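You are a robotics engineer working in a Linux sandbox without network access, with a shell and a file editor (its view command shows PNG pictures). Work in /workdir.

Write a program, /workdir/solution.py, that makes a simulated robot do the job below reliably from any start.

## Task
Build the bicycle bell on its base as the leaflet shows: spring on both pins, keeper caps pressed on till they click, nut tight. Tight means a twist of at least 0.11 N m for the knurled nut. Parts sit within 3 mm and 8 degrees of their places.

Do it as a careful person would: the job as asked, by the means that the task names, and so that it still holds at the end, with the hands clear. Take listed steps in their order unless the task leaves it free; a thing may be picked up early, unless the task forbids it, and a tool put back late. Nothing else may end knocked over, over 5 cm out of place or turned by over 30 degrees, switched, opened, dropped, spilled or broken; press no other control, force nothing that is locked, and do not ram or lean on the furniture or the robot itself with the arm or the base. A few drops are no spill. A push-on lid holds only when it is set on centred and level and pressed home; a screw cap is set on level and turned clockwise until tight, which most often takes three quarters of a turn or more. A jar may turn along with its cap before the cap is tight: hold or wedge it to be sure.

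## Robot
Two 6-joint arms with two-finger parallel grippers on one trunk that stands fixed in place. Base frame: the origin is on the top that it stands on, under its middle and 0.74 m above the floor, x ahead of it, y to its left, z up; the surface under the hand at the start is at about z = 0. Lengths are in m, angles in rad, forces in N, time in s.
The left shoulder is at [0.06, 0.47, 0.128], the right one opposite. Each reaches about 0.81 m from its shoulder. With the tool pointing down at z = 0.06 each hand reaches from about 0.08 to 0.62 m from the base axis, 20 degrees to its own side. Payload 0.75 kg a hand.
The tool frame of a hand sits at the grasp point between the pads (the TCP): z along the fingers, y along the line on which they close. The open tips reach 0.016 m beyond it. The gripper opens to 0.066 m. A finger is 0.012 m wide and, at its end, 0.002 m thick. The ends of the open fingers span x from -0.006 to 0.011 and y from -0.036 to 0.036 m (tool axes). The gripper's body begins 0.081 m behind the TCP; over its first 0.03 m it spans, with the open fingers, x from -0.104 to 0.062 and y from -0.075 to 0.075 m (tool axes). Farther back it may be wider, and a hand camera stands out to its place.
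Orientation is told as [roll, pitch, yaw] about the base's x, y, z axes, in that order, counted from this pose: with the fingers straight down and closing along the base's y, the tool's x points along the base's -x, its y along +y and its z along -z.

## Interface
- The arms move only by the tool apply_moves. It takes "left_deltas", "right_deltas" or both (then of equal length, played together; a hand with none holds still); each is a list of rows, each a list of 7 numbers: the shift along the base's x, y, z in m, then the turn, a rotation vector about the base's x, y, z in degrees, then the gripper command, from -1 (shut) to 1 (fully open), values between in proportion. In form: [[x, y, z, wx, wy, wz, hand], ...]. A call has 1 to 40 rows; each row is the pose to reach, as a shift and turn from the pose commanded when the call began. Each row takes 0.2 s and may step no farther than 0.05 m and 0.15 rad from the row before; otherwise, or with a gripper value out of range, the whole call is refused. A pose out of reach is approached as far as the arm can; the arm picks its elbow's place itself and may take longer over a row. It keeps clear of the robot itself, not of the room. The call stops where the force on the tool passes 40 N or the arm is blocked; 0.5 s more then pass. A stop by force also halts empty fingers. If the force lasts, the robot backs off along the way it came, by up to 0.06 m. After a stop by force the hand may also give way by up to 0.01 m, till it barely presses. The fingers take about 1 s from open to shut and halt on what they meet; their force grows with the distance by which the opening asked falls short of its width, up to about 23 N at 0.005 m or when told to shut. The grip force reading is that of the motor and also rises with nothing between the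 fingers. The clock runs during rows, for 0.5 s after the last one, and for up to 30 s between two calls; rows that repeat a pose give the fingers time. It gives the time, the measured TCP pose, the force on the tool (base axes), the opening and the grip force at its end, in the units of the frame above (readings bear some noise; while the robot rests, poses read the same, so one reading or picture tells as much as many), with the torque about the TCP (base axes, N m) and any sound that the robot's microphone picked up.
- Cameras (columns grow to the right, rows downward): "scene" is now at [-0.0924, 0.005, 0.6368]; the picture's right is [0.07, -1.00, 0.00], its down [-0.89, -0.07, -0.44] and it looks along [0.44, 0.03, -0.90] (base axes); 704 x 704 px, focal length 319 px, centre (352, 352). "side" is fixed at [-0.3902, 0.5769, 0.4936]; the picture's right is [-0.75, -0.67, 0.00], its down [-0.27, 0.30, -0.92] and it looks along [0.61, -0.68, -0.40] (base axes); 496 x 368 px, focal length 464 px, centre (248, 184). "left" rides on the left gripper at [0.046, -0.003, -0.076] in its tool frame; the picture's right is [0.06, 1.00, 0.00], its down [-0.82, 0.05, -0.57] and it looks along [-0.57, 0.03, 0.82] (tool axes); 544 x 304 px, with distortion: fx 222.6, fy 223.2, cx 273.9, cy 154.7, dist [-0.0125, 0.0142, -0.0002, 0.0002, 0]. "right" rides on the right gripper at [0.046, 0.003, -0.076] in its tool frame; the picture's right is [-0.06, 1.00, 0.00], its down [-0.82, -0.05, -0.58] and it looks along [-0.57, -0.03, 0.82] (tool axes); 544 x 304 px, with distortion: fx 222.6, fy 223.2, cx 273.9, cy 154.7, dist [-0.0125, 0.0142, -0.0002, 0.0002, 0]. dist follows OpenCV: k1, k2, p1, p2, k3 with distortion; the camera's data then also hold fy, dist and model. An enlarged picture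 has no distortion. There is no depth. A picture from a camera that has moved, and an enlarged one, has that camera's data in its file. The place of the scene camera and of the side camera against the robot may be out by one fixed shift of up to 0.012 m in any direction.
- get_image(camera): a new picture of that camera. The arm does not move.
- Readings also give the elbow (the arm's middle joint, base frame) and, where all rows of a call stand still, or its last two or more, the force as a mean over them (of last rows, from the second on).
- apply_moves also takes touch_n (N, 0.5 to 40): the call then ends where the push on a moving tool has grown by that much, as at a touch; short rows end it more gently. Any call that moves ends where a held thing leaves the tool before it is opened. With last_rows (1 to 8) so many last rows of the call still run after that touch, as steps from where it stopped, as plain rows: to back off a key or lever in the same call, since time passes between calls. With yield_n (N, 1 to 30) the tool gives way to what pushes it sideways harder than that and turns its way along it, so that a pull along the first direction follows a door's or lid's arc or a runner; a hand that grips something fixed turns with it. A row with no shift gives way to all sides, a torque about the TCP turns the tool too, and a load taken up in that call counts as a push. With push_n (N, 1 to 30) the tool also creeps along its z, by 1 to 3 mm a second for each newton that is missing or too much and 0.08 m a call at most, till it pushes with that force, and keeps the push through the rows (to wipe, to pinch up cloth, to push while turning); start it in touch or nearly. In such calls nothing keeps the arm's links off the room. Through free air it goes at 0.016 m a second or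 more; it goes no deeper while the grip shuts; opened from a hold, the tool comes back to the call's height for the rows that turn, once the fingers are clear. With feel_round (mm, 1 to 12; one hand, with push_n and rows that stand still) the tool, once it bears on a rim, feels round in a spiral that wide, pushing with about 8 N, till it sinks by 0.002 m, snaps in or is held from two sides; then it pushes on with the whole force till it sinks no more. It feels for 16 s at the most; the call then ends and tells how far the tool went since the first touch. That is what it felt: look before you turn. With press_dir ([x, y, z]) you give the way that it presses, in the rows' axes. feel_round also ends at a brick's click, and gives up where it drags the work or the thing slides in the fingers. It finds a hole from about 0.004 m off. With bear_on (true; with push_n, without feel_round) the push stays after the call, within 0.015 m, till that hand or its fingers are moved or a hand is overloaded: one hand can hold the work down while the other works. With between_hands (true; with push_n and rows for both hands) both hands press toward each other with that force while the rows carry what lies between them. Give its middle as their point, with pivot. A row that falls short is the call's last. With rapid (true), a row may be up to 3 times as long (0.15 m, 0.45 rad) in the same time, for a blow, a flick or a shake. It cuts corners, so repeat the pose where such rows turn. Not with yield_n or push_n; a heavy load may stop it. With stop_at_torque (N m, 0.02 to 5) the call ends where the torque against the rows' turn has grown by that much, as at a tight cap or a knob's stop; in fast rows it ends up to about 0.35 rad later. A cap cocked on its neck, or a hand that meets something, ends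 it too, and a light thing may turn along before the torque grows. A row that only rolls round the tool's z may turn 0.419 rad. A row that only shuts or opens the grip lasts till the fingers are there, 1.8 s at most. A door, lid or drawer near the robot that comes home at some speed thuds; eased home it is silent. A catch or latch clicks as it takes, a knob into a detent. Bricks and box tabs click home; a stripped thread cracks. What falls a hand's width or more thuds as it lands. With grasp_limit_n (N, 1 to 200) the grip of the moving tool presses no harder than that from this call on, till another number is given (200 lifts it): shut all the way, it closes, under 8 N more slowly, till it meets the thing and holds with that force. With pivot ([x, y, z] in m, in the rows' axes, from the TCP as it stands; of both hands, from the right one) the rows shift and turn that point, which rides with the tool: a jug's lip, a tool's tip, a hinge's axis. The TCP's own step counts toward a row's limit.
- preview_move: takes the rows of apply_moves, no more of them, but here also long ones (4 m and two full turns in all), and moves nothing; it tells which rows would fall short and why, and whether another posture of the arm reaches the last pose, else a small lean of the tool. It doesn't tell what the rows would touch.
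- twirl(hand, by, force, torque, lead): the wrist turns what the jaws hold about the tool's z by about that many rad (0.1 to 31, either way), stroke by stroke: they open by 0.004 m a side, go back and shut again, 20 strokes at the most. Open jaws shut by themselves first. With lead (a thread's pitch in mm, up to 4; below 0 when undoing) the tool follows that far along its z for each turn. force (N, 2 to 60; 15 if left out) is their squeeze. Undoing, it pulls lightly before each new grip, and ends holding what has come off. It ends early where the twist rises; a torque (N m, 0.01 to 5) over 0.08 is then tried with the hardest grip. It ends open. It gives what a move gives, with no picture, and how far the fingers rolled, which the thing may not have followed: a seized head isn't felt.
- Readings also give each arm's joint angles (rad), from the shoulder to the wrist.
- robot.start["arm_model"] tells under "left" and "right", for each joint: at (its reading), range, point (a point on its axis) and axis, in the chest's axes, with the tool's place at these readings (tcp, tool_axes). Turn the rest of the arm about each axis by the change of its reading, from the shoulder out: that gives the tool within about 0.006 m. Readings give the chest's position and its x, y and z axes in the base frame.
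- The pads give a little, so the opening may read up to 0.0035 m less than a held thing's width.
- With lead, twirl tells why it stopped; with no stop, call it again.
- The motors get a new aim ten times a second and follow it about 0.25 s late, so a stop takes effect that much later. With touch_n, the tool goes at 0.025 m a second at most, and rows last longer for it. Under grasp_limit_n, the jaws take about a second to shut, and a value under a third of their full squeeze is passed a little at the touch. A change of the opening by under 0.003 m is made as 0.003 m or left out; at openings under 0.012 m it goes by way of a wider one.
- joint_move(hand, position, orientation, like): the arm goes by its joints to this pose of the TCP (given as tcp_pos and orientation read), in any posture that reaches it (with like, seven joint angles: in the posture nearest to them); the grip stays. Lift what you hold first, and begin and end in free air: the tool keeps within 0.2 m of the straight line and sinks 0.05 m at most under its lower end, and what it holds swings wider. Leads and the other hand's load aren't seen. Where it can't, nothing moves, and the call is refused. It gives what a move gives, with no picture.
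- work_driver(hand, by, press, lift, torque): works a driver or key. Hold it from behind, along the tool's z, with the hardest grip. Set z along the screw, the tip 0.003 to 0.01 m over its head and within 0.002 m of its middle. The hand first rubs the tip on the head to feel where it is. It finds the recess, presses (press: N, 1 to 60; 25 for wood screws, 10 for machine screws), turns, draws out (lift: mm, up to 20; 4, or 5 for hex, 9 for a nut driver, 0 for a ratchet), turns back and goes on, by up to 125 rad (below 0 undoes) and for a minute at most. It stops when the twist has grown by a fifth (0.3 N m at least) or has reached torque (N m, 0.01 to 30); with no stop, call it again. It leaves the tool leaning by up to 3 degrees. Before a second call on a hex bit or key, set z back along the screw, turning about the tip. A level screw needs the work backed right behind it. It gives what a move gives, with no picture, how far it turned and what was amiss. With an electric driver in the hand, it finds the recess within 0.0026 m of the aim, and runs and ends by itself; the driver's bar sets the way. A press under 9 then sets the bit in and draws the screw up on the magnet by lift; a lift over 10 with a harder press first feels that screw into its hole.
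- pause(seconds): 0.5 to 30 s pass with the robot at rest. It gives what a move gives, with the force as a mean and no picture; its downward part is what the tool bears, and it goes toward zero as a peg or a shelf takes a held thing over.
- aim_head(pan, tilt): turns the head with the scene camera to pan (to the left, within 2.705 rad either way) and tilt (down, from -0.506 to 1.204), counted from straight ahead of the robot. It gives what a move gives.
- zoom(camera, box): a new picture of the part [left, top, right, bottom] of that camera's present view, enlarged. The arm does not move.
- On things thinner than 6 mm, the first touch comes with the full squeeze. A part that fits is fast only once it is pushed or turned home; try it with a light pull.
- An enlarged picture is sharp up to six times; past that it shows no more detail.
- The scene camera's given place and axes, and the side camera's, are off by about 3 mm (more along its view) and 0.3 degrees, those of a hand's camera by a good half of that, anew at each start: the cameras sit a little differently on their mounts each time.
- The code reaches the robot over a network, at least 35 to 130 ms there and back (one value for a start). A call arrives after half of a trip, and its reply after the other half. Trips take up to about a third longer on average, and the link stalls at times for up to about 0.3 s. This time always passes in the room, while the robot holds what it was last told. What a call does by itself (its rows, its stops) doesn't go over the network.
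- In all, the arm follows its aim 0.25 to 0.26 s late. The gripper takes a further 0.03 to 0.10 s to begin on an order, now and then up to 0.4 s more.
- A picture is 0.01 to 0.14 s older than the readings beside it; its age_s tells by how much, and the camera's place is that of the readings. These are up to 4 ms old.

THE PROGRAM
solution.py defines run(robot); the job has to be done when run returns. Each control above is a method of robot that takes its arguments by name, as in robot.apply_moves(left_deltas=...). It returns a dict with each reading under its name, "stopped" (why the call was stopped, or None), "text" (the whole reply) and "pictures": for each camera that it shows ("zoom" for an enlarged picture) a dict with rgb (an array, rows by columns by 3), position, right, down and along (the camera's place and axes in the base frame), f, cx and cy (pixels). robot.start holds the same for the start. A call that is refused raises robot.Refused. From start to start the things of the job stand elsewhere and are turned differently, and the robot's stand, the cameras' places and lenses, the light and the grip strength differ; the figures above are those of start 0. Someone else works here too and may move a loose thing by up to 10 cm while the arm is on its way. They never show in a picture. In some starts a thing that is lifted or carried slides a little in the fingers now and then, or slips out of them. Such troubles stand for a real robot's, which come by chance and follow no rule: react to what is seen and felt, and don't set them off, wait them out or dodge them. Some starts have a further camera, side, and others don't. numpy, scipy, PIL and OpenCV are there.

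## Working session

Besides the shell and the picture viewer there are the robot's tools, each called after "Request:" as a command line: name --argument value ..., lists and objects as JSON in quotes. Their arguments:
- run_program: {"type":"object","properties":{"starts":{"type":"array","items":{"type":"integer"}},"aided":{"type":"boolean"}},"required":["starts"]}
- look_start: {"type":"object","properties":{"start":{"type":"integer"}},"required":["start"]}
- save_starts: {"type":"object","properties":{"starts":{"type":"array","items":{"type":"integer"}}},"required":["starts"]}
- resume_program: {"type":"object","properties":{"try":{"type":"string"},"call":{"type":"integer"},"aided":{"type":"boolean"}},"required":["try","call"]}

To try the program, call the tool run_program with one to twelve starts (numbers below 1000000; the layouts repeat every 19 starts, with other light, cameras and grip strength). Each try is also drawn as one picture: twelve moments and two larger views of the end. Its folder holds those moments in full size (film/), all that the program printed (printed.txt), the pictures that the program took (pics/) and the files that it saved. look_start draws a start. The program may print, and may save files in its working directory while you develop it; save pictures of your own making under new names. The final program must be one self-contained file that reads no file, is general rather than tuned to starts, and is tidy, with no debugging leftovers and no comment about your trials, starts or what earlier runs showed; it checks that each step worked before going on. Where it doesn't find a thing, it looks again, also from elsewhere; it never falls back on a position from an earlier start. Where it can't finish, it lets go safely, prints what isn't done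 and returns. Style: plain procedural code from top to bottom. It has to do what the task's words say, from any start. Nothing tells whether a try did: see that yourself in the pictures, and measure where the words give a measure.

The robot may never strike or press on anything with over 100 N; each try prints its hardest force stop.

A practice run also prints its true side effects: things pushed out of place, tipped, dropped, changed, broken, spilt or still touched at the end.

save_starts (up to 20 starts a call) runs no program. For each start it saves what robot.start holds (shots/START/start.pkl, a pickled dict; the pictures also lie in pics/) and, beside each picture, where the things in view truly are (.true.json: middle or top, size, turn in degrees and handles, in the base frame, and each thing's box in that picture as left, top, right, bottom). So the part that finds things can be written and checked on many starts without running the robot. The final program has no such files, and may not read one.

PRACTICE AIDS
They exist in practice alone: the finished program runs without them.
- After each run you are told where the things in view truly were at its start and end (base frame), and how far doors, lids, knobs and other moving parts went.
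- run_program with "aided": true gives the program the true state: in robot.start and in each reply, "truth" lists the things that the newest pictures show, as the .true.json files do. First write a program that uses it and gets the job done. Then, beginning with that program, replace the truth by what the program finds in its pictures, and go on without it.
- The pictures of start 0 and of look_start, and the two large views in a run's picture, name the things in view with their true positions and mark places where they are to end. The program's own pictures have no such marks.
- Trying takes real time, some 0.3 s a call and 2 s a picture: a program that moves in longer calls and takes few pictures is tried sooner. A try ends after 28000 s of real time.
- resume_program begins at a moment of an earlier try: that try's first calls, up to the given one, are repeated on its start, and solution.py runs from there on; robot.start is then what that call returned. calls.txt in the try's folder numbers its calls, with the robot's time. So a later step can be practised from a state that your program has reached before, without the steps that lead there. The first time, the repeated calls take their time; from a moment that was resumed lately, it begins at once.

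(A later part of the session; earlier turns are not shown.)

```bash
cd /workdir; cat src/60_see.py
```

```text
# ---------------------------------------------------------------- finding things

WORK_AREA = np.array([[-0.06, -0.52], [0.56, 0.52]])


def lens_of(picture, tool=np.eye(4)):
    """A camera's lens, and its place on the tool or in the room."""
    return dict(mount=inverse(tool) @ prepared(picture)["frame"], f=picture["f"], cx=picture["cx"], cy=picture["cy"],
                size=np.array(picture["rgb"].shape[1::-1]), table=None)


def zoom_on(world, camera, points=None, spare=0.0):
    """An enlarged picture of the points and so much (m) around them, or the whole picture."""
    lens, hand = world["lenses"][camera], world["hands"].get(camera)
    mend = true_tool(hand) @ inverse(hand["read"]) if hand else pose(world["shift"])
    frame, size = mend @ (hand["read"] if hand else np.eye(4)) @ lens["mount"], lens["size"]
    low, high = np.zeros(2), size
    if points is not None:
        pixels = project(dict(lens, frame=frame), points).reshape(-1, 2)
        extra = spare * lens["f"] / norm(np.reshape(points, (-1, 3)).mean(0) - frame[:3, 3])
        low, high = (pixels.min(0) - extra).clip(0, size), (pixels.max(0) + extra).clip(0, size)
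        sides = np.maximum(high - low, size / 6)
        low = ((low + high - sides) / 2).clip(0, size - sides)
        high = low + sides
    view = prepared(world["robot"].zoom(camera=camera, box=np.r_[low, high].round().astype(int).tolist())["pictures"]["zoom"])
    view.update(frame=mend @ view["frame"], camera=camera)
    return view


def ground(view, height=0.0):
    """Where each pixel's line of sight meets a level plane, and whether that is in the work area."""
    pixels = np.stack(np.meshgrid(*map(np.arange, view["rgb"].shape[1::-1])), -1)
    points = at_height(view, pixels, height)
    inside = ((points[..., :2] > WORK_AREA[0]) & (points[..., :2] < WORK_AREA[1])).all(-1)
    return points, inside & ((points - view["frame"][:3, 3]) @ view["frame"][:3, 2] > 0)


def silhouette(view, placed, grow=0.0):
    """Mask of the pixels that the shapes cover, grown by so much (m)."""
    mask = np.zeros(view["rgb"].shape[:2], np.uint8)
    for shape, frame in placed:
        for solid in shape["solids"]:
            points = carry(frame, solid["skin"] if solid["radius"] > 0.1 else solid["corners"])
            depths = carry(inverse(view["frame"]), points)[:, 2]
            if (depths > 0.02).sum() > 2:
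                hull = cv2.convexHull(project(view, points[depths > 0.02]).clip(-9000, 9000).round().astype(np.int32))
                cv2.fillConvexPoly(mask, hull, 1)
                cv2.polylines(mask, [hull], True, 1, int(2 * grow * view["f"] / depths[depths > 0.02].mean()) + 1)
    return mask > 0


def tones(view):
    """Logarithms of red over green, of blue over green, and of the brightness."""
    logs = np.log(view["smooth"] + 4.0)
    return np.dstack([logs[..., 0] - logs[..., 1], logs[..., 2] - logs[..., 1], np.log(view["smooth"].mean(2) + 4.0)])


def learn_table(world, view):
    """Notes the table's colour in this camera; all other colours are told against it."""
    shades = tones(view)
    bare = ground(view)[1] & ~silhouette(view, standing(world)) & (shades[..., 0] > 0.1) & (shades[..., 2] > 3.8)
    lens = world["lenses"][view["camera"]]
    if bare.mean() > 0.05 or lens["table"] is None:
        lens["table"] = np.median(shades[bare], axis=0) if bare.any() else world["lenses"]["scene"]["table"]


def colour_mask(world, view, colour):
    red, blue, light = np.moveaxis(tones(view) - world["lenses"][view["camera"]]["table"], -1, 0)
    if colour == "red":
        return red > 0.4
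    if colour == "blue":
        return (red < -0.45) & (blue > 0.5)
    if colour == "gold":
        return (blue < -0.42) & (red < 0.3)
    grey = (blue - red > 0.24) & (blue - red < 0.95) & (blue > 0.06)
    return grey & (light > -0.1) if colour == "white" else grey


def blobs(mask, smoothing=0):
    """The pixels of each patch of the mask, largest first."""
    mask = mask.astype(np.uint8)
    if smoothing:
        mask = cv2.morphologyEx(mask, cv2.MORPH_OPEN, np.ones((smoothing, smoothing), np.uint8))
    _, labels, stats, _ = cv2.connectedComponentsWithStats(mask)
    order = [index for index in np.argsort(-stats[:, 4]) if index and stats[index, 4] > 5]
    return [np.argwhere(labels == index)[:, ::-1] for index in order[:30]]


def area_of(view, pixels):
    return len(pixels) * (norm(at_height(view, pixels.mean(0), 0.01) - view["frame"][:3, 3]) / view["f"]) ** 2


def standing(world, but=None):
    """All that is known to stand on the table, as shapes with their frames."""
    held = [hand["held"] for hand in world["hands"].values()] + [but]
    return world["fixed"] + [(part["shape"], part["frame"]) for part in world["parts"]
                             if part["frame"] is not None and not any(part is other for other in held)]


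def find_leaflet(world, view):
    points, inside = ground(view)
    for pixels in blobs(colour_mask(world, view, "white") & inside & (points[..., 0] > 0.15), 3)[:3]:
        hull = cv2.convexHull(at_height(view, pixels, 0)[:, :2].astype(np.float32))
        hull = cv2.approxPolyDP(hull, 0.008, True)[:, 0]
        feet = [(a, b) for a, b in zip(hull, np.roll(hull, 1, 0)) if 0.3 < norm(a - b) < 0.5]
        if feet:
            first, second = min(feet, key=lambda ends: norm(ends[0] + ends[1]))
            inward = np.cross(UP, [*(first - second), 0])
            inward *= np.sign(inward[:2] @ (first + second))
            return pose([*(first + second) / 2, 0], turn(UP * math.atan2(inward[1], inward[0])))
    return None


def find_stand(world, view):
    """The bell's frame, sought around each blue patch that may be the stand's block."""
    shape, best = stand_shape(), (None, 0.0)
    for pixels in blobs(colour_mask(world, view, "blue") & ground(view)[1] & ~silhouette(view, world["fixed"]), 3)[:3]:
        block = at_height(view, pixels.mean(0), 0.055)
        close = zoom_on(world, view["camera"], block, 0.115)
        guesses = [pose([*block[:2], DISH_HEIGHT]) @ spun(z=yaw) @ pose([-0.062, 0, 0]) for yaw in range(0, 360, 6)]
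        best = max(best, locate(shape, guesses, [close], spread(20, 8, 0.3, 4), 0.025)[:2], key=lambda item: item[1])
    trace('stand', best[1])
    return best[0] if best[1] > 0.35 else None


def find_board(world, view, shape):
    """A board's frame, sought by the pattern of the things on it and checked by its edges."""
    mask = colour_mask(world, view, "grey") | colour_mask(world, view, "red")
    patches = blobs(mask & ground(view)[1] & ~silhouette(view, world["fixed"], 2 * MM))
    spots = [at_height(view, pixels.mean(0), 0.025)[:2] for pixels in patches if 4e-5 < area_of(view, pixels) < 2e-3]
    guesses = []
    for first, second in itertools.permutations(spots, 2):
        for a, b in itertools.combinations(shape["marks"], 2):
            if abs(norm(first - second) - norm(a - b)) < 0.01:
                axes = turn(UP * (math.atan2(*(first - second)[::-1]) - math.atan2(*(a - b)[::-1])))
                frame = pose([*(first + second - axes[:2, :2] @ (a + b)) / 2, 0], axes)
                misses = np.linalg.norm((shape["marks"] @ axes[:2, :2].T + frame[:2, 3])[:, None] - spots, axis=2).min(1)
                guesses.append((np.exp(-(misses / 0.012) ** 2).sum(), frame))
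    best, tried = (None, 0.0), []
    for score, guess in sorted(guesses, key=lambda item: -item[0]):
        if score > 2.2 and len(tried) < 4 and all(norm(gap(guess, other)[:3]) > 0.02 for other in tried):
            tried.append(guess)
            close = zoom_on(world, view["camera"], guess[:3, 3], 0.15)
            guesses = [guess @ spun(z=yaw) for yaw in (-4, -2, 0, 2, 4)]
            fit = locate(shape, guesses, [close], spread(10, 1, 0.2, 2), 0.015)
            trace('board', score, fit[1])
            best = max(best, (fit[0], fit[1] * score / 4), key=lambda item: item[1])
    return best[0] if best[1] > 0.2 else None


def support_under(world, view, pixel):
    """The height of the level surface that a line of sight meets first: a board, the stand's plate or the table."""
    blocks = obstacles(world["fixed"])
    for height in (BOARD_TOP, 6 * MM):
        if room_for(blocks, at_height(view, [pixel], height + 6 * MM) - 8 * MM * UP)[0] < 0:
            return height
    return 0.0


def lying_poses(part):
    """The turns in which a part may have come to rest, in one list for each side that it may lie on."""
    if part["kind"] == "dome":
        return [[np.eye(4)] + [spun(z=yaw) @ spun(x=18) for yaw in range(0, 360, 45)]]
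    if part["period"] < 90:
        return [[np.eye(4)], [spun(y=180)], [spun(z=yaw) @ spun(y=90) for yaw in range(0, 360, 20)]]
    rolls = (0, 45, -45, 90, -90) if part["kind"] == "rotor" else (0, 180) if part["period"] == 360 else (0, 60, -60)
    return [[spun(z=yaw) @ spun(x=roll) for yaw in range(0, part["period"], 12)] for roll in rolls]


def finger_cover(hand):
    return fingers_shape(hand["opening"]), grip_frame(hand), 1.0 * MM


def covers_for(world, view):
    """What may hide a loose part in this view: the stand, and the fingers before a hand's camera."""
    hand = world["hands"].get(view["camera"])
    return [(world["stand"], world["bell"], MM)] + ([finger_cover(hand)] if hand else [])


def likeness(world, view, part, fit, covers):
    """How well a fit is borne out: by its edges, by its colour, and by other colours around it."""
    frame, match, _ = fit
    placed = [(part["shape"], frame)]
    seen = ~silhouette(view, [cover[:2] for cover in covers[1:]], MM)
    inside = silhouette(view, placed) & seen
    if inside.sum() < 20 or match == 0:
        return 0.0
    bore = part["shape"].get("bore")
    if bore and len(seen_edges(bore, frame, view, covers)[0]) > 20:
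        match *= min(1.2, 0.4 + refine(bore, frame, [view], frame, spread(0.3, 0.3, 0.1, 0.1), covers, (1.5, 1.0))[1])
    colour = colour_mask(world, view, part["colour"])
    around = silhouette(view, placed, 3 * MM) & ~silhouette(view, placed, MM) & seen
    return match * min(1, 0.5 + colour[inside].mean()) * (1 - 0.3 * colour[around].sum() / max(1, around.sum()))


def settled(part, frame):
    """Of the frames in which a part looks the same: right side up and, if it is round, with its y level."""
    if part["kind"] in ("ring", "spring") and frame[2, 2] < 0:
        frame = frame @ pose(2 * part["middle"]) @ spun(x=180)
    if part["kind"] in ("cap", "nut") and lean_of(frame) < 25:
        frame = pose(carry(frame, part["middle"]) - part["middle"])
    return frame if part["period"] else frame @ spun(z=math.degrees(math.atan2(frame[2, 1], frame[2, 0])))


def identify(world, part, camera, spot, reach):
    """Fits the part, in any way it may lie, to what shows near a spot. Gives its frame and the likeness."""
    view = zoom_on(world, camera, spot, part["radius"] + reach + 8 * MM)
    pixel, covers, fits = project(view, spot), covers_for(world, view), []
    floor, depth = support_under(world, view, pixel), 12 if camera in world["hands"] else 4
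    for turns in lying_poses(part):
        rises = [-carry(turned, part["corners"] - part["middle"])[:, 2].min() for turned in turns]
        guesses = [pose(at_height(view, pixel, floor + rise)) @ turned @ pose(-part["middle"]) for turned, rise in zip(turns, rises)]
        fits += fits_near(part["shape"], guesses, [view], spread(15, depth, 10, 12), reach, covers, 2)
    frame, like = max(((fit[0], likeness(world, view, part, fit, covers)) for fit in fits), key=lambda item: item[1])
    trace_view('identify', view, [(part["shape"], frame)], covers)
    trace('  identify', part['name'], camera, carry(frame, part['middle']) * 1e3, lean_of(frame), like)
    # What lies on a surface has its lowest point there, whatever the picture's depth says.
    frame = settled(part, frame)
    ray = unit(carry(frame, part["middle"]) - view["frame"][:3, 3])
    return shifted(frame, ray * (floor - carry(frame, part["corners"])[:, 2].min()) / ray[2]), like


def seek_in(world, part, view):
    """The best fit of a part among the patches of its colour that nothing known accounts for."""
    mask = colour_mask(world, view, part["colour"]) & ground(view, 0.01)[1]
    light = tones(view)[..., 2]
    for shape, frame in standing(world, part) + [cover[:2] for cover in covers_for(world, view)[1:]]:
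        for solid in shape["solids"]:
            region = silhouette(view, [(dict(solids=[solid]), frame)], (3 if part["colour"] == "grey" else 1) * MM + 0.05 * solid["radius"])
            if not solid.get("flat"):
                mask &= ~region
            elif part["colour"] == "grey" and shape is world["stand"] and region.any():
                mask &= ~region | (light > np.median(light[region]) + 0.35)
    best = None, 0.0
    patches = blobs(cv2.morphologyEx(mask.astype(np.uint8), cv2.MORPH_CLOSE, np.ones((3, 3), np.uint8)), 2)
    spots = [at_height(view, pixels.mean(0), support_under(world, view, pixels.mean(0)) + 0.01)
             for pixels in patches if 0.15 < area_of(view, pixels) / part["radius"] ** 2 < 5]
    blocks = obstacles(world["fixed"])
    for spot in [spot for spot in spots if room_for(blocks, spot[None])[0] > 3 * MM
                 and all(norm((spot - decoy)[:2]) > 0.015 for decoy in part["decoys"])][:5]:
        fit = identify(world, part, view["camera"], spot, 0.004 + 0.5 * part["radius"])
        best = max(best, fit, key=lambda item: item[1])
    return best


def whole_table(world):
    return zoom_on(world, "scene", [[x, y, 0] for x in WORK_AREA[:, 0] for y in WORK_AREA[:, 1]])


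def table_views(world):
    """The work area in three overlapping pictures of the scene camera."""
    return [zoom_on(world, "scene", [[x, y + side, 0] for x in WORK_AREA[:, 0] for side in (-0.19, 0.19)])
            for y in (0, 0.32, -0.32)]
```

```bash
cd /workdir; cat src/70_plan.py
```

```text
# ---------------------------------------------------------------- choosing hands and grips

HOVER = 0.035
TILTS = (0, 12, -12, 24, -24, 36, -36, 48, -48)


def part_of(world, name):
    return next(part for part in world["parts"] if part["name"] == name)


def seat_of(world, part):
    """The frame in which a part is to end."""
    if part["kind"] == "spring":
        first = carry(part["host"]["frame"], np.array([*PIN_ON_LEVER, 3.1]) * MM)
        second = carry(world["bell"], np.array([*SPRING_PIN, 3.1]) * MM)
        return pose([*(first + second)[:2] / 2, second[2]], turn(UP * math.atan2(*(second - first)[1::-1])))
    host = part["host"]["frame"] if part["host"] else world["bell"]
    return pose(carry(host, np.array(part["seat"]) * MM), turn(UP * math.radians(yaw_of(host))))


def hover_over(world, part):
    """How far above its seat a part is brought first: well over the post."""
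    return max(part["entry"] + 0.025, DISH_HEIGHT + POST_HEIGHT + 0.015 - seat_of(world, part)[2, 3])


def wide_opening(part):
    return part["width"] + 0.010


def release_opening(part):
    return max(part["width"] + 0.005, 0.0125)


def grip_on(part, yaw, tilt, shallow=0.0):
    """A grip frame in the part's frame. A tilted hand holds with the lower corners of its fingertips."""
    sine, cosine = abs(math.sin(math.radians(tilt))), abs(math.cos(math.radians(tilt)))
    aside = 2.5 * MM * np.clip(math.sin(math.radians(2 * tilt)) / 0.75, -1, 1)
    deepest = part["band"] - part["floor"] - shallow
    depth = np.clip((deepest - (4.92 * MM - abs(aside)) * sine) / max(cosine, 0.1), min(deepest, 1.2 * MM), deepest)
    return pose([0, 0, part["band"]]) @ spun(z=yaw) @ spun(y=tilt) @ pose(rotation=DOWN) @ pose([aside, 0, depth])


def grips_for(part, tilts=TILTS):
    """The ways of holding a part, each with its cost.

    The spring is held by its ends, since it would roll between fingers that close on its coil."""
    yaws = [90] if part["kind"] == "spring" else np.arange(0, max(1, part["period"] - 2), 15)
    depths = (0, 2.2 * MM) if part["kind"] == "ring" else (0,)
    return [((tilt / 35) ** 2 + 300 * shallow, grip_on(part, yaw, tilt, shallow))
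            for tilt in tilts for yaw in yaws for shallow in depths]


def alike_turns(part):
    return [spun(z=yaw) for yaw in np.arange(0, 359, part["period"] or (15 if part["rest"] else 7.5))]


def reach_cost(hand, frame, rise):
    """The strain of working at a frame that is approached from so far above."""
    top = arm_angles(hand, as_read(hand, shifted(frame, rise * UP)))
    if top[2] < 0.5 or top[4] < 0.25 or not np.allclose(top, within_limits(hand, top)):
        return math.inf
    return strain(hand, arm_angles(hand, as_read(hand, frame)))


def room_cost(blocks, hand, frame, opening, back, distance):
    """The cost of the tightest place on the way to a frame."""
    cost = 0.0
    for step in (3 * MM, 0.4 * distance, distance):
        tips, body = clearance(blocks, shifted(frame, step * back), opening)
        if tips < 1.6 * MM or body < 6 * MM:
            return math.inf
        cost = max(cost, 400 * max(0, 4 * MM - tips) + 50 * max(0, 0.03 - body))
    return cost if arm_clearance(blocks, hand, arm_angles(hand, as_read(hand, frame))) > 0 else math.inf


def approach(world, blocks, hand, frame, opening, slanted):
    """The cost and the way of coming to a frame on the table: from above, or else along the fingers."""
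    if clearance(blocks, frame, opening)[0] > 0.1 * MM:
        ways = [(0.0, UP, HOVER), (0.5, -frame[:3, 2], 2 * HOVER)]
        for extra, back, distance in ways[:2 if slanted else 1]:
            eyes = [carry(shifted(frame, step * back) @ pose(-hand["tips"]), world["lenses"][hand["name"]]["mount"][:3, 3])
                    for step in (0.01, distance)]
            cost = room_cost(blocks, hand, frame, opening, back, distance)
            spot = frame[None, :3, 3] + 6 * MM * UP
            blind = frame[2, 3] < DISH_HEIGHT and any(hidden(world["stand"], world["bell"], eye, spot, 4 * MM)[0] for eye in eyes)
            if cost < math.inf and not blind:
                return cost + extra, back, distance
    return math.inf, None, None


def cheapest(options, finish_cost, bound=math.inf):
    """The best of (cost, choice) options once finish_cost(choice) has added the rest of each cost."""
    best = bound, None
    for cost, choice in sorted(options, key=lambda item: item[0]):
        if cost >= best[0]:
            break
        rest, result = finish_cost(choice)
        if cost + rest < best[0]:
            best = cost + rest, result
    return best if best[1] is not None else (math.inf, None)


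def plan_pick(world, blocks, hand, part, grip, bound=math.inf):
    def finish_cost(turned):
        frame = part["frame"] @ turned @ grip
        if clearance(obstacles([(part["shape"], part["frame"])]), frame, part["width"] + 2 * MM)[0] < 0:
            return math.inf, None
        cost, back, distance = approach(world, blocks, hand, frame, wide_opening(part),
                                        not part["rest"] or part["kind"] == "spring")
        return cost, dict(hand=hand, grip=turned @ grip, turned=turned, back=back, distance=distance)

    frames = [(turned, part["frame"] @ turned @ grip) for turned in alike_turns(part)]
    return cheapest([(reach_cost(hand, frame, HOVER), turned) for turned, frame in frames if frame[2, 2] < -0.55],
                    finish_cost, bound)


def plan_seat(world, blocks, hand, part, grip, bound=math.inf):
    """The cost of seating a part that is held by this grip, and the turn in which to do it."""
    seat, rise, options = seat_of(world, part), hover_over(world, part), []
    for turned in alike_turns(part):
        frame = shifted(seat @ turned @ grip, part["entry"] * UP)
        options.append((reach_cost(hand, frame, rise - part["entry"]), turned))
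    seat = shifted(seat, (part["drop"] - MM) * UP)
    return cheapest(options, lambda turned: (room_cost(blocks, hand, seat @ turned @ grip, release_opening(part), UP, rise), turned), bound)


def plan_direct(world, part):
    """The best hand and grip for taking a part from where it lies straight to its seat."""
    around, others = obstacles(standing(world)), obstacles(standing(world, part))

    def finish_cost(choice):
        hand, grip = choice
        seat_cost, turned = plan_seat(world, others, hand, part, grip)
        pick_cost, plan = plan_pick(world, around, hand, part, grip) if seat_cost < math.inf else (math.inf, None)
        return seat_cost + pick_cost, plan and dict(plan, seat_turn=turned @ inverse(plan["turned"]))

    grips = grips_for(part, (0,) if part["kind"] == "nut" else TILTS)
    return cheapest([(cost, (hand, grip)) for hand in world["hands"].values() for cost, grip in grips], finish_cost, 9)


def plan_turning(world, part):
    """The best hand and grip for turning a part where it sits."""
    blocks = obstacles(standing(world))
    options = [(cost + 0.3 * hand["parked"], (hand, grip)) for hand in world["hands"].values() for cost, grip in grips_for(part)]
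    return cheapest(options, lambda choice: plan_pick(world, blocks, choice[0], part, choice[1]))[1]


def plan_press(world, part):
    """A hand and a grip frame for pressing on a cap with the shut fingertips."""
    top, blocks, options = carry(part["frame"], [0, 0, part["corners"][:, 2].max()]), obstacles(standing(world, part)), []
    for hand, yaw, lean in itertools.product(world["hands"].values(), range(0, 360, 15), (2, 8, 14, 20)):
        # The arm yields inward under the load, so the hand leans outward, and across its fingers if it can.
        frame = pose(top, facing(hand, pose(top))) @ spun(y=-lean) @ spun(z=yaw) @ pose(rotation=DOWN)
        cost = (lean / 12) ** 2 + abs(math.cos(math.radians(yaw))) + 0.3 * hand["parked"]
        options.append((cost + reach_cost(hand, frame, HOVER), (hand, frame)))
    return cheapest(options, lambda choice: (room_cost(blocks, *choice, 0.0, UP, HOVER), choice))[1]


def plan_screwing(world, nut):
    """The hand that stands best upright over the nut, and its grip frame above it."""
    options = []
    for hand in world["hands"].values():
        frame = pose(seat_of(world, nut)[:3, 3], facing(hand, world["bell"]) @ DOWN)
        options.append((reach_cost(hand, frame, HOVER) + 0.3 * hand["parked"], hand, shifted(frame, HOVER * UP)))
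    return min(options, key=lambda option: option[0])[1:]


def free_spots(world, blocks, part):
    """Level places with room for a part, those first that both hands reach."""
    grid = np.array([[x, y, z] for x in np.arange(0.08, 0.46, 0.02) for y in np.arange(-0.3, 0.31, 0.02) for z in (0, BOARD_TOP)])
    ring = round_points(0, 0, part["radius"] + 0.012, 0, 12)
    spots = []
    for spot in grid:
        solid_below = spot[2] == 0 or room_for(blocks, spot + ring - 3 * MM * UP).max() < 0
        if solid_below and room_for(blocks, spot + np.r_[ring, 0.5 * ring] + 4 * MM * UP).min() > 2 * MM:
            far = max(norm((spot - hand["shoulder"])[:2]) for hand in world["hands"].values())
            room = room_for(blocks, spot + np.array([[0, 0, 0.07], [0, 0, 0.11]])).min()
            spots.append((20 * max(0, far - 0.53) + 15 * max(0, 0.07 - room) + 5 * max(0, 0.11 - norm((spot - world["bell"][:3, 3])[:2])), spot))
    chosen = []
    for cost, spot in sorted(spots, key=lambda item: item[0]):
        if len(chosen) < 5 and all(norm(spot - other) > 0.05 for _, other in chosen):
            chosen.append((cost, spot))
    return chosen


def plan_place(blocks, spots, hand, part, grip):
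    """The cost and the frame of setting down a part held by this grip: upright, or from upside down on its side."""
    yaw, tilt = math.degrees(math.atan2(-grip[0, 1], grip[1, 1])), math.degrees(math.atan2(grip[2, 0], -grip[2, 2]))
    options = []
    for (spot_cost, spot), heading, rest in itertools.product(spots, range(0, 360, 20), (0, 10, 20, 30)):
        ending = -math.copysign(rest + (90 if abs(tilt) > 110 else 0), tilt)
        turned = spun(z=heading) @ spun(y=ending) @ spun(z=-yaw)
        corners = carry(turned, part["corners"] - part["middle"])
        place = pose(spot - corners[:, 2].min() * UP) @ turned @ pose(-part["middle"])
        options.append((spot_cost + (rest / 12) ** 2 + reach_cost(hand, place @ grip, HOVER), place))
    return cheapest(options, lambda place: (room_cost(blocks, hand, place @ grip, wide_opening(part), UP, HOVER), place))


def plan_relay(world, part):
    """The best way of taking a part to set it down where it can be taken better."""
    around, others = obstacles(standing(world)), obstacles(standing(world, part))
    spots = free_spots(world, others, part)
    tilts = (116, -116, 128, -128, 140, -140) if lean_of(part["frame"]) > 135 else range(-72, 73, 6)

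    def finish_cost(choice):
        hand, grip = choice
        pick_cost, plan = plan_pick(world, around, hand, part, grip)
        return pick_cost + (plan_place(others, spots, hand, part, grip)[0] if plan else 0), plan

    return cheapest([(0.3 * cost, (hand, grip)) for hand in world["hands"].values() for cost, grip in grips_for(part, tilts)], finish_cost)


def plan_lookout(world, hands, point, distance, side=None):
    """A hand and a grip frame from which its camera sees a point, if possible from a given side."""
    placed = standing(world)
    blocks, options = obstacles(placed), []
    for hand, yaw, tilt in itertools.product(hands, range(0, 360, 20), (0, 15, -15, 30, -30, 45, -45)):
        frame = pose(point) @ spun(z=yaw) @ spun(y=tilt) @ pose(rotation=DOWN) @ pose([0, 0, -distance])
        eye = carry(frame @ pose(-hand["tips"]), world["lenses"][hand["name"]]["mount"][:3, 3])
        slant = 0 if side is None else 3 * norm(unit(eye - point)[:2] - 0.45 * side[:2])
        options.append((reach_cost(hand, frame, 0.01) + (tilt / 35) ** 2 + slant + 0.3 * hand["parked"], (hand, frame, eye)))

    def finish_cost(choice):
        hand, frame, eye = choice
        room = travel_room(blocks, hand, arm_angles(hand, as_read(hand, frame)))
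        blind = any(hidden(shape, place, eye, np.array([point + 0.06 * UP * (point[2] > 0.05)]), 4 * MM)[0] for shape, place in world["fixed"])
        return math.inf if room < 0.015 else 3 * blind + 60 * max(0, 0.035 - room), (hand, frame)

    return cheapest(options, finish_cost)[1]
```

```bash
cd /workdir; cat src/80_act.py
```

```text
# ---------------------------------------------------------------- looking with the hands

GOOD_MATCH = 0.28


def spread_in(frame, origin, sigmas):
    """Covariance of a pose at origin, from spreads in mm and degrees along and about the axes of a frame."""
    axes = frame[:3, :3]
    mix = np.block([[axes, np.cross(axes.T, origin - frame[:3, 3]).T], [np.zeros((3, 3)), axes]])
    return mix @ np.diag(np.r_[np.array(sigmas[:3]) * MM, np.radians(sigmas[3:])] ** 2) @ mix.T


def hand_covers(world, hand, *apart_from):
    """What may hide something at the bell from a hand's camera, apart from the base itself."""
    others = [part for part in world["parts"] if not any(part is other for other in apart_from)]
    covers = [finger_cover(hand)] + [(part["shape"], part["frame"], 0.4 * MM) for part in others if part["built"]]
    return covers + [(part["shape"], grip_frame(hand) @ hand["hold"], MM) for part in others if part is hand["held"]]


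def sight_fingers(world, hand):
    """Finds where the fingertips lie before the hand's camera."""
    frame, shape = grip_frame(hand), fingers_shape(hand["opening"])
    view = zoom_on(world, hand["name"], carry(frame, shape["points"]), 8 * MM)
    seen, match, _ = locate(shape, [frame], [view], spread(3, 3, 0.2, 0.2), 6 * MM)
    trace_view('fingers', view, [(shape, seen)])
    trace('fingers', match, carry(inverse(true_tool(hand)), seen[:3, 3]) * 1e3)
    if match > GOOD_MATCH:
        hand["tips"] = carry(inverse(true_tool(hand)), seen[:3, 3])
    return match > GOOD_MATCH


def sight_fixed(world, hand, shape, frame, covariance, reach, but=None):
    """Fits something whose frame is known in a hand's camera, and mends the hand's pose by it."""
    view, covers = zoom_on(world, hand["name"], carry(frame, shape["points"]), reach), hand_covers(world, hand, but)
    guesses = [shifted(frame, up * reach * UP) for up in ((0, 0.3, -0.3) if reach > 0.01 else (0,))]
    seen, match, _ = locate(shape, guesses, [view], covariance, reach, covers)
    trace_view('fixed', view, [(shape, seen)], covers)
    trace('  fixed', match, gap(frame, seen) * DEG, hand['offset'] * 1e3, np.degrees(turn_of(hand['lean'])))
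    if match > 0.22:
        correct(hand, seen, frame)
        hand["at_bell"] = hand["offset"]
    return match > 0.22


def sight_bell(world, hand, rough):
    """Mends a hand's pose by the bell's base or, once that is covered, by the dome."""
    dome = part_of(world, "dome")
    if dome["built"]:
        seat = seat_of(world, dome)
        require(sight_fixed(world, hand, dome["shape"], seat, spread(8, 5, 0.05, 0.05), 0.015 if rough else 4 * MM, dome), "the dome was not seen")
        sight_fixed(world, hand, world["crown"], seat, spread(0.7, 0.2, 0.05, 0.05), 1.5 * MM, dome)
        return
    if rough:
        require(sight_fixed(world, hand, world["stand"], world["bell"], spread(12, 9, 3, 3), 0.03), "the stand was not seen")
    require(sight_fixed(world, hand, world["dish"], world["bell"], spread(2, 2, 1, 1), 3 * MM), "the base was not seen")


def sight_part(world, hand, part, covariance, reach, covers, turns=(np.eye(4),), depths=(0,)):
    """Fits a part near its known frame in a hand's camera. Gives the frame and the match.

    The search starts from each of the turns, and from each of the depths, which are shares of its distance."""
    view = zoom_on(world, hand["name"], carry(part["frame"], part["corners"]), reach + 3 * MM)
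    about, away = pose(part["middle"]), carry(part["frame"], part["middle"]) - view["frame"][:3, 3]
    guesses = [shifted(part["frame"], depth * away) @ about @ turned @ inverse(about) for turned in turns for depth in depths]
    seen, match, _ = locate(part["shape"], guesses, [view], covariance, reach, covers)
    trace_view(part['kind'], view, [(part["shape"], seen)], covers)
    trace('  part', part['name'], match, gap(part['frame'], seen) * DEG)
    return seen, match


def grips(hand, part):
    return part["width"] - 4.5 * MM < hand["opening"] < part["width"] + 1.5 * MM


def sight_held(world, hand):
    """Measures how the part lies between the fingers; it may have slid there."""
    part, frame = hand["held"], grip_frame(hand)
    part["frame"] = frame @ hand["hold"]
    require(grips(hand, part), "it has left the fingers")
    covers = [finger_cover(hand), (world["post"], world["bell"], 0.5 * MM)]
    covariance = spread_in(frame, part["frame"][:3, 3], (1.5, 0.6, 1.0, 1.5, 2.5, 4))
    seen, match = sight_part(world, hand, part, covariance, 3 * MM, covers)
    if match < max(GOOD_MATCH, 0.7 * hand["match"]):
        axis = part["frame"][:3, :3].T @ frame[:3, 1]
        turns = [spun(*angle * axis) for angle in range(-40, 41, 10)]
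        wider = sight_part(world, hand, part, 9 * covariance, 8 * MM, covers, turns)
        seen, match = wider if wider[1] > 1.15 * match else (seen, match)
    require(match > GOOD_MATCH, "it was not seen in the fingers")
    part["frame"], hand["hold"], hand["match"] = seen, inverse(frame) @ seen, match


def sight_built(world, hand, part, across, swing):
    """Measures a part on the bell that may be so many mm from its seat, and have swung by so many degrees."""
    riders = [other for other in world["parts"] if other["host"] is part and other["built"] and part["kind"] == "rotor"]
    place = seat_of(world, part)[:3, 3] + UP * part["drop"] * (part["kind"] == "nut") / 2
    model = dict(part, frame=pose(place, turn(UP * math.radians(yaw_of(part["frame"])))))
    if riders:
        model["shape"] = rotor_shape(*([other["seat"][0] for other in riders if other["kind"] == kind] for kind in ("ring", "cap")))
    covers = hand_covers(world, hand, part, *riders) + [(world["post"], world["bell"], 0)]
    turns = [spun(z=yaw) for yaw in range(-swing, swing + 1, 5)] if part["period"] > 90 else [np.eye(4)]
    covariance = spread(across, across, 1.0, 4 if swing else 2)
    seen, match = sight_part(world, hand, model, covariance, 2 * across * MM, covers, turns, (0, -0.02, 0.02) if across > 1 else (0,))
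    if match > GOOD_MATCH:
        part["frame"] = seen
        for rider in riders:
            rider["frame"] = seat_of(world, rider)
    return match > GOOD_MATCH


def follow_part(world, hand, part, reach):
    """Fits a part that is to be taken in a hand's camera. What it seems shifted by is put down to the hand."""
    covers = hand_covers(world, hand, part) + [(world["post" if part["frame"][2, 3] > 0.07 else "stand"], world["bell"], MM)]
    turns = [spun(z=yaw) for yaw in ((0, -6, 6) if part["period"] and reach > 5 * MM else (0,))]
    depths = (0, -0.04, 0.04) if reach > 3 * MM else (0,)
    seen, match = sight_part(world, hand, part, spread(reach / MM, min(reach / MM, 4), 1, 3), reach, covers, turns, depths)
    if match > GOOD_MATCH:
        shift = carry(part["frame"], part["middle"]) - carry(seen, part["middle"])
        hand["offset"], part["frame"] = hand["offset"] + shift, shifted(seen, shift)
    return match > GOOD_MATCH


# ---------------------------------------------------------------- taking and placing

def bring(world, hand, frame):
    """Parks the other hand, and takes this one to a frame in free air."""
    for other in world["hands"].values():
        if other is not hand:
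            park(obstacles(standing(world)), other)
    travel(obstacles(standing(world)), hand, frame)


def look_from(world, hands, point, distance, side=None):
    """Brings one of the hands to where it sees a point. Gives that hand and its whole picture, or None."""
    lookout = plan_lookout(world, hands, point, distance, side)
    if lookout is None:
        return None
    hand, frame = lookout
    set_opening(hand, FULL_OPENING)
    bring(world, hand, frame)
    view = zoom_on(world, hand["name"])
    learn_table(world, view)
    trace_view('lookout', view, standing(world))
    return hand, view


def take_hold(world, part, plan):
    """Closes the fingers on a part. One that is not where it was thought to be loses its frame."""
    hand, grip, back = plan["hand"], plan["grip"], plan["back"]
    set_opening(hand, wide_opening(part))
    bring(world, hand, shifted(part["frame"] @ grip, (plan["distance"] + 0.02) * back))
    for reach, height, last in ((0.015, plan["distance"] - 0.01, 5 * MM), (4 * MM, 0.012, 3 * MM), (2 * MM, 0.0, 2 * MM)):
        if not follow_part(world, hand, part, reach):
            part["frame"] = None
            raise Mishap("it was not at its place")
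        short = sink(hand, shifted(part["frame"] @ grip, height * back), back=back, last=last)
        require(short < 4 * MM, "the fingers did not get down to it")
    set_opening(hand, 0.0, grasp_limit_n=part["squeeze"])
    trace('  shut', hand['opening'] * 1e3)
    hand["held"], hand["hold"], hand["match"] = part, inverse(grip_frame(hand)) @ part["frame"], 0.0
    part["rest"] = None
    sight_held(world, hand)


def pick(world, part, plan):
    take_hold(world, part, plan)
    rise(plan["hand"], plan["distance"], plan["back"])
    sight_held(world, plan["hand"])


def let_go(world, hand, distance, share=1.0):
    """Opens as wide as there is room for, and draws back."""
    part, frame = hand["held"], grip_frame(hand)
    part["frame"] = frame @ hand["hold"]
    blocks = obstacles(standing(world))
    roomy = clearance(blocks, shifted(frame, 3 * MM * UP), wide_opening(part))[0] > 2.5 * MM
    hand["held"] = None
    set_opening(hand, wide_opening(part) if roomy else release_opening(part), grasp_limit_n=200)
    trace('  open', roomy, gap(frame, grip_frame(hand))[:3] * 1e3)
    rise(hand, distance, share=share)


def put_down(world, hand):
    """Sets the held part down at a free place."""
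    part, blocks = hand["held"], obstacles(standing(world))
    place = plan_place(blocks, free_spots(world, blocks, part), hand, part, inverse(hand["hold"]))[1]
    require(place is not None, "there is no place to put it down")
    frame = place @ inverse(hand["hold"])
    trace('  put down', place[:3, 3] * 1e3, lean_of(place))
    bring(world, hand, shifted(frame, HOVER * UP))
    sink(hand, shifted(frame, 0.011 * UP), last=4 * MM)
    short = sink(hand, shifted(frame, -0.012 * UP), guided=True)
    trace('  short', short * 1e3)
    hand["offset"] = hand["offset"] + (0.012 - short) * UP
    let_go(world, hand, HOVER, 0.5)
    part["sure"] = False


def aim(world, hand, height):
    """The grip frame at which the held part is so far above its seat."""
    return shifted(seat_of(world, hand["held"]) @ hand["turn"] @ inverse(hand["hold"]), height * UP)


def lower(world, hand, height, **options):
    return sink(hand, aim(world, hand, height), hand["hold"][:3, 3], **options)


def rehearse(world, part, plan):
    """Looks at the bell from where the hand will hold the dome, which then hides it."""
    hand, frame = plan["hand"], seat_of(world, part) @ plan["seat_turn"] @ plan["grip"]
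    hand["offset"] = hand["at_bell"]
    set_opening(hand, FULL_OPENING)
    bring(world, hand, shifted(frame, hover_over(world, part) * UP))
    sight_bell(world, hand, True)
    sink(hand, shifted(frame, (part["entry"] + 3 * MM) * UP), last=5 * MM)
    sight_bell(world, hand, False)


def line_up(world, hand):
    """Lowers the held part in stages till its bore meets the pin. Before each, it is measured against its seat."""
    part = hand["held"]
    entry = SHOULDER_HEIGHT if part["kind"] == "rotor" else part["entry"]
    stages = (part["entry"] + 0.02, 5 * MM), (entry + 9 * MM, 3 * MM), (entry - MM, 2 * MM)
    for index, (height, last) in enumerate(stages):
        sight_held(world, hand)
        if part["kind"] != "dome":
            sight_bell(world, hand, index == 0)
        if part["host"] and part["kind"] != "nut" and index < 2:
            sight_built(world, hand, part["host"], 0.7, 0 if index else 10)
        trace('  at', gap(aim(world, hand, 0), grip_frame(hand)) * DEG)
        lower(world, hand, height, last=last, waits=5 * (index == 2))


def send_home(world, hand):
    """Takes the part from the top of its pin down to its seat. Tells whether it got there."""
    part = hand["held"]
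    short = lower(world, hand, part["drop"], last=2.5 * MM, guided=True)
    trace('  short', short * 1e3)
    if part["kind"] not in ("cap", "nut") or hand["clicked"]:
        return short < part["slack"] or hand["clicked"]
    # These two enter by so little that only the camera can tell.
    sight_held(world, hand)
    sight_bell(world, hand, False)
    miss = part["frame"][:3, 3] - seat_of(world, part)[:3, 3]
    trace('  entered', miss * 1e3)
    return hand["clicked"] or miss[2] < (part["entry"] + part["drop"]) / 2 or (part["kind"] == "nut" and norm(miss[:2]) < 0.8 * MM)


def askew(world, part):
    """By how many degrees a part is turned from its seat."""
    return wrapped(yaw_of(part["frame"]) - yaw_of(seat_of(world, part)), part["period"]) if part["period"] > 90 else 0


def sits(world, part):
    """Whether a part, as last measured, is on its pin or pins and down on its seat."""
    ends = np.array([[-16.6, 0, 0], [16.6, 0, 0]] if part["kind"] == "spring" else [[0, 0, 0]]) * MM
    miss = np.array([min(carry(part["frame"], ends) - end, key=norm) for end in carry(seat_of(world, part), ends)])
    trace('  sits', part['name'], miss.ravel() * 1e3, askew(world, part), lean_of(part['frame']))
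    farthest, highest = (3.5 * MM, part["entry"] + MM) if part["kind"] == "nut" else (2.2 * MM, 2.5 * MM)
    return np.linalg.norm(miss[:, :2], axis=1).max() < farthest and -2.5 * MM < miss[:, 2].min() and miss[:, 2].max() < highest


def seen_seated(world, hand, part):
    """Whether the hand's camera shows a part at its place; None if it does not show it at all."""
    if part["kind"] != "dome":
        sight_bell(world, hand, True)
    if part["host"] and part["kind"] != "nut":
        sight_built(world, hand, part["host"], 0.7, 25 if part["kind"] == "cap" else 10)
    return sits(world, part) if sight_built(world, hand, part, 2, 15) else None


def check_seated(world, hand, part):
    """Makes sure that a part which was just let go sits at its place, if need be by a second look from elsewhere."""
    part["built"] = True
    verdict = seen_seated(world, hand, part)
    trace_truth(world, part)
    if not verdict and look_from(world, [hand], seat_of(world, part)[:3, 3], 0.075, -grip_frame(hand)[:3, 0]):
        verdict = seen_seated(world, hand, part)
    part["built"] = bool(verdict) or part["fast"]
    if verdict is None and not part["built"]:
        part["frame"] = None
    require(part["built"], "it does not sit at its place")


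def seat(world, hand):
    """Puts the held part on its seat, lets go of it and checks it."""
    part, hand["offset"], hand["clicked"] = hand["held"], hand["at_bell"], False
    bring(world, hand, aim(world, hand, hover_over(world, part) + 5 * MM))
    for tries_left in (4, 3, 2, 1, 0):
        line_up(world, hand)
        home = send_home(world, hand)
        trace('  seated', home, gap(aim(world, hand, 0), grip_frame(hand)) * DEG)
        if home:
            break
        require(tries_left, "it does not go onto its pin")
        rise(hand, 0.03, share=0.5)
    part["fast"] = hand["clicked"] and part["kind"] == "cap"
    let_go(world, hand, hover_over(world, part))
    check_seated(world, hand, part)


# ---------------------------------------------------------------- making fast

ROLL_AXIS = np.array([-4.0, 0, 0]) * MM  # in the grip frame
STROKE = 5.4
TIGHT = 0.18


def press_on(world, cap):
    """Presses a cap till it clicks, with the shut fingertips, which cannot slide along it."""
    plan = plan_press(world, cap)
    require(plan, "no hand can press it")
    hand, frame = plan
    hand["offset"], hand["clicked"] = hand["at_bell"], False
    set_opening(hand, 0.0)
    bring(world, hand, shifted(frame, (HOVER + 5 * MM) * UP))
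    sight_bell(world, hand, True)
    sink(hand, shifted(frame, 0.012 * UP), last=4 * MM)
    require(follow_part(world, hand, cap, 4 * MM), "it was not seen under the fingers")
    trace_checkpoint(world, 'press')
    sink(hand, shifted(frame, MM * UP))
    press(hand, 33)
    cap["fast"] = hand["clicked"]
    rise(hand, HOVER)
    set_opening(hand, 0.04)
    check_seated(world, hand, cap)
    require(cap["fast"], "it did not click")


def turn_straight(world, part):
    """Turns a seated part about its pin till it points as the leaflet shows."""
    for _ in range(3):
        trace('  askew', askew(world, part))
        plan = plan_turning(world, part) if abs(askew(world, part)) > 3.5 else None
        if plan is None:
            return
        hand, frame = plan["hand"], part["frame"] @ plan["grip"]
        hand["offset"] = hand["at_bell"]
        set_opening(hand, wide_opening(part))
        bring(world, hand, shifted(frame, (HOVER + 0.015) * UP))
        for height, last in ((0.015, 4 * MM), (0.0, 2 * MM)):
            sight_bell(world, hand, height > 0)
            sight_built(world, hand, part, 0.7, 5)
            require(sink(hand, shifted(part["frame"] @ plan["grip"], height * UP), last=last) < 4 * MM, "the fingers did not get down to it")
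        set_opening(hand, 0.0)
        about, angle = pose(part["frame"][:3, 3]), -askew(world, part)
        swing = about @ spun(z=angle) @ inverse(about)
        send(hand, [nudged(hand["command"], gap(true_tool(hand), swing @ true_tool(hand)) * share) for share in (0.5, 1, 1)])
        part["frame"] = swing @ part["frame"]
        set_opening(hand, wide_opening(part))
        rise(hand, HOVER + 0.015)
        sight_bell(world, hand, True)
        sight_built(world, hand, part, 0.7, 15)
        trace_truth(world, part)


def twist(hand):
    """The torque with which the hand's roll is resisted."""
    return -hand["read"][:3, 2] @ hand["reply"][hand["name"] + "_ft_torque"]


def straddle(world, hand, nut):
    """Brings the open fingers around the nut, with the wrist's axis on the post, unless they are there."""
    def goal(height):
        heading = math.radians(yaw_of(grip_frame(hand) @ pose(rotation=DOWN)))
        return pose(seat_of(world, nut)[:3, 3] + height * UP, turn(UP * heading) @ DOWN) @ pose(-ROLL_AXIS)

    sight_bell(world, hand, True)
    miss = gap(goal(0), grip_frame(hand))
    trace('  straddle', miss * DEG)
    if norm(miss[:2]) > 3 * MM or not 1.2 * MM < miss[2] < 7 * MM:
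        if miss[2] < 0.02:
            rise(hand, 0.022)
        sink(hand, goal(0.016), ROLL_AXIS, last=4 * MM)
        sight_bell(world, hand, False)
        require(sink(hand, goal(5 * MM), ROLL_AXIS) < 3 * MM, "the fingers did not get down to it")


def tighten(hand):
    """Turns on in small steps till the twist is well over what is asked. Tells whether it came to that."""
    for _ in range(8):
        roll(hand, 0.045)
        trace('   twist', twist(hand))
        if twist(hand) > TIGHT:
            return True
        if hand["sense"] * arm_angles(hand, hand["read"])[5] > 2.88:
            break
    return False


def screw_on(world, nut):
    """Turns the nut down stroke by stroke, and tight."""
    hand, frame = plan_screwing(world, nut)
    hand["offset"] = hand["at_bell"]
    set_opening(hand, 0.03)
    bring(world, hand, frame)
    anchor(hand)
    for _ in range(14):
        roll(hand, -STROKE / 2 - hand["sense"] * arm_angles(hand, hand["command"])[5])
        straddle(world, hand, nut)
        set_opening(hand, 0.0)
        tight = grips(hand, nut) and not roll(hand, STROKE, stop_at_torque=0.08) and tighten(hand)
        set_opening(hand, 0.03)
        if tight or not sight_built(world, hand, nut, 2, 0):
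            break
    rise(hand, HOVER)
    check_seated(world, hand, nut)
    nut["fast"] = tight and nut["frame"][2, 3] < seat_of(world, nut)[2, 3] + 2.5 * MM
    require(nut["fast"], "it did not come tight")
```

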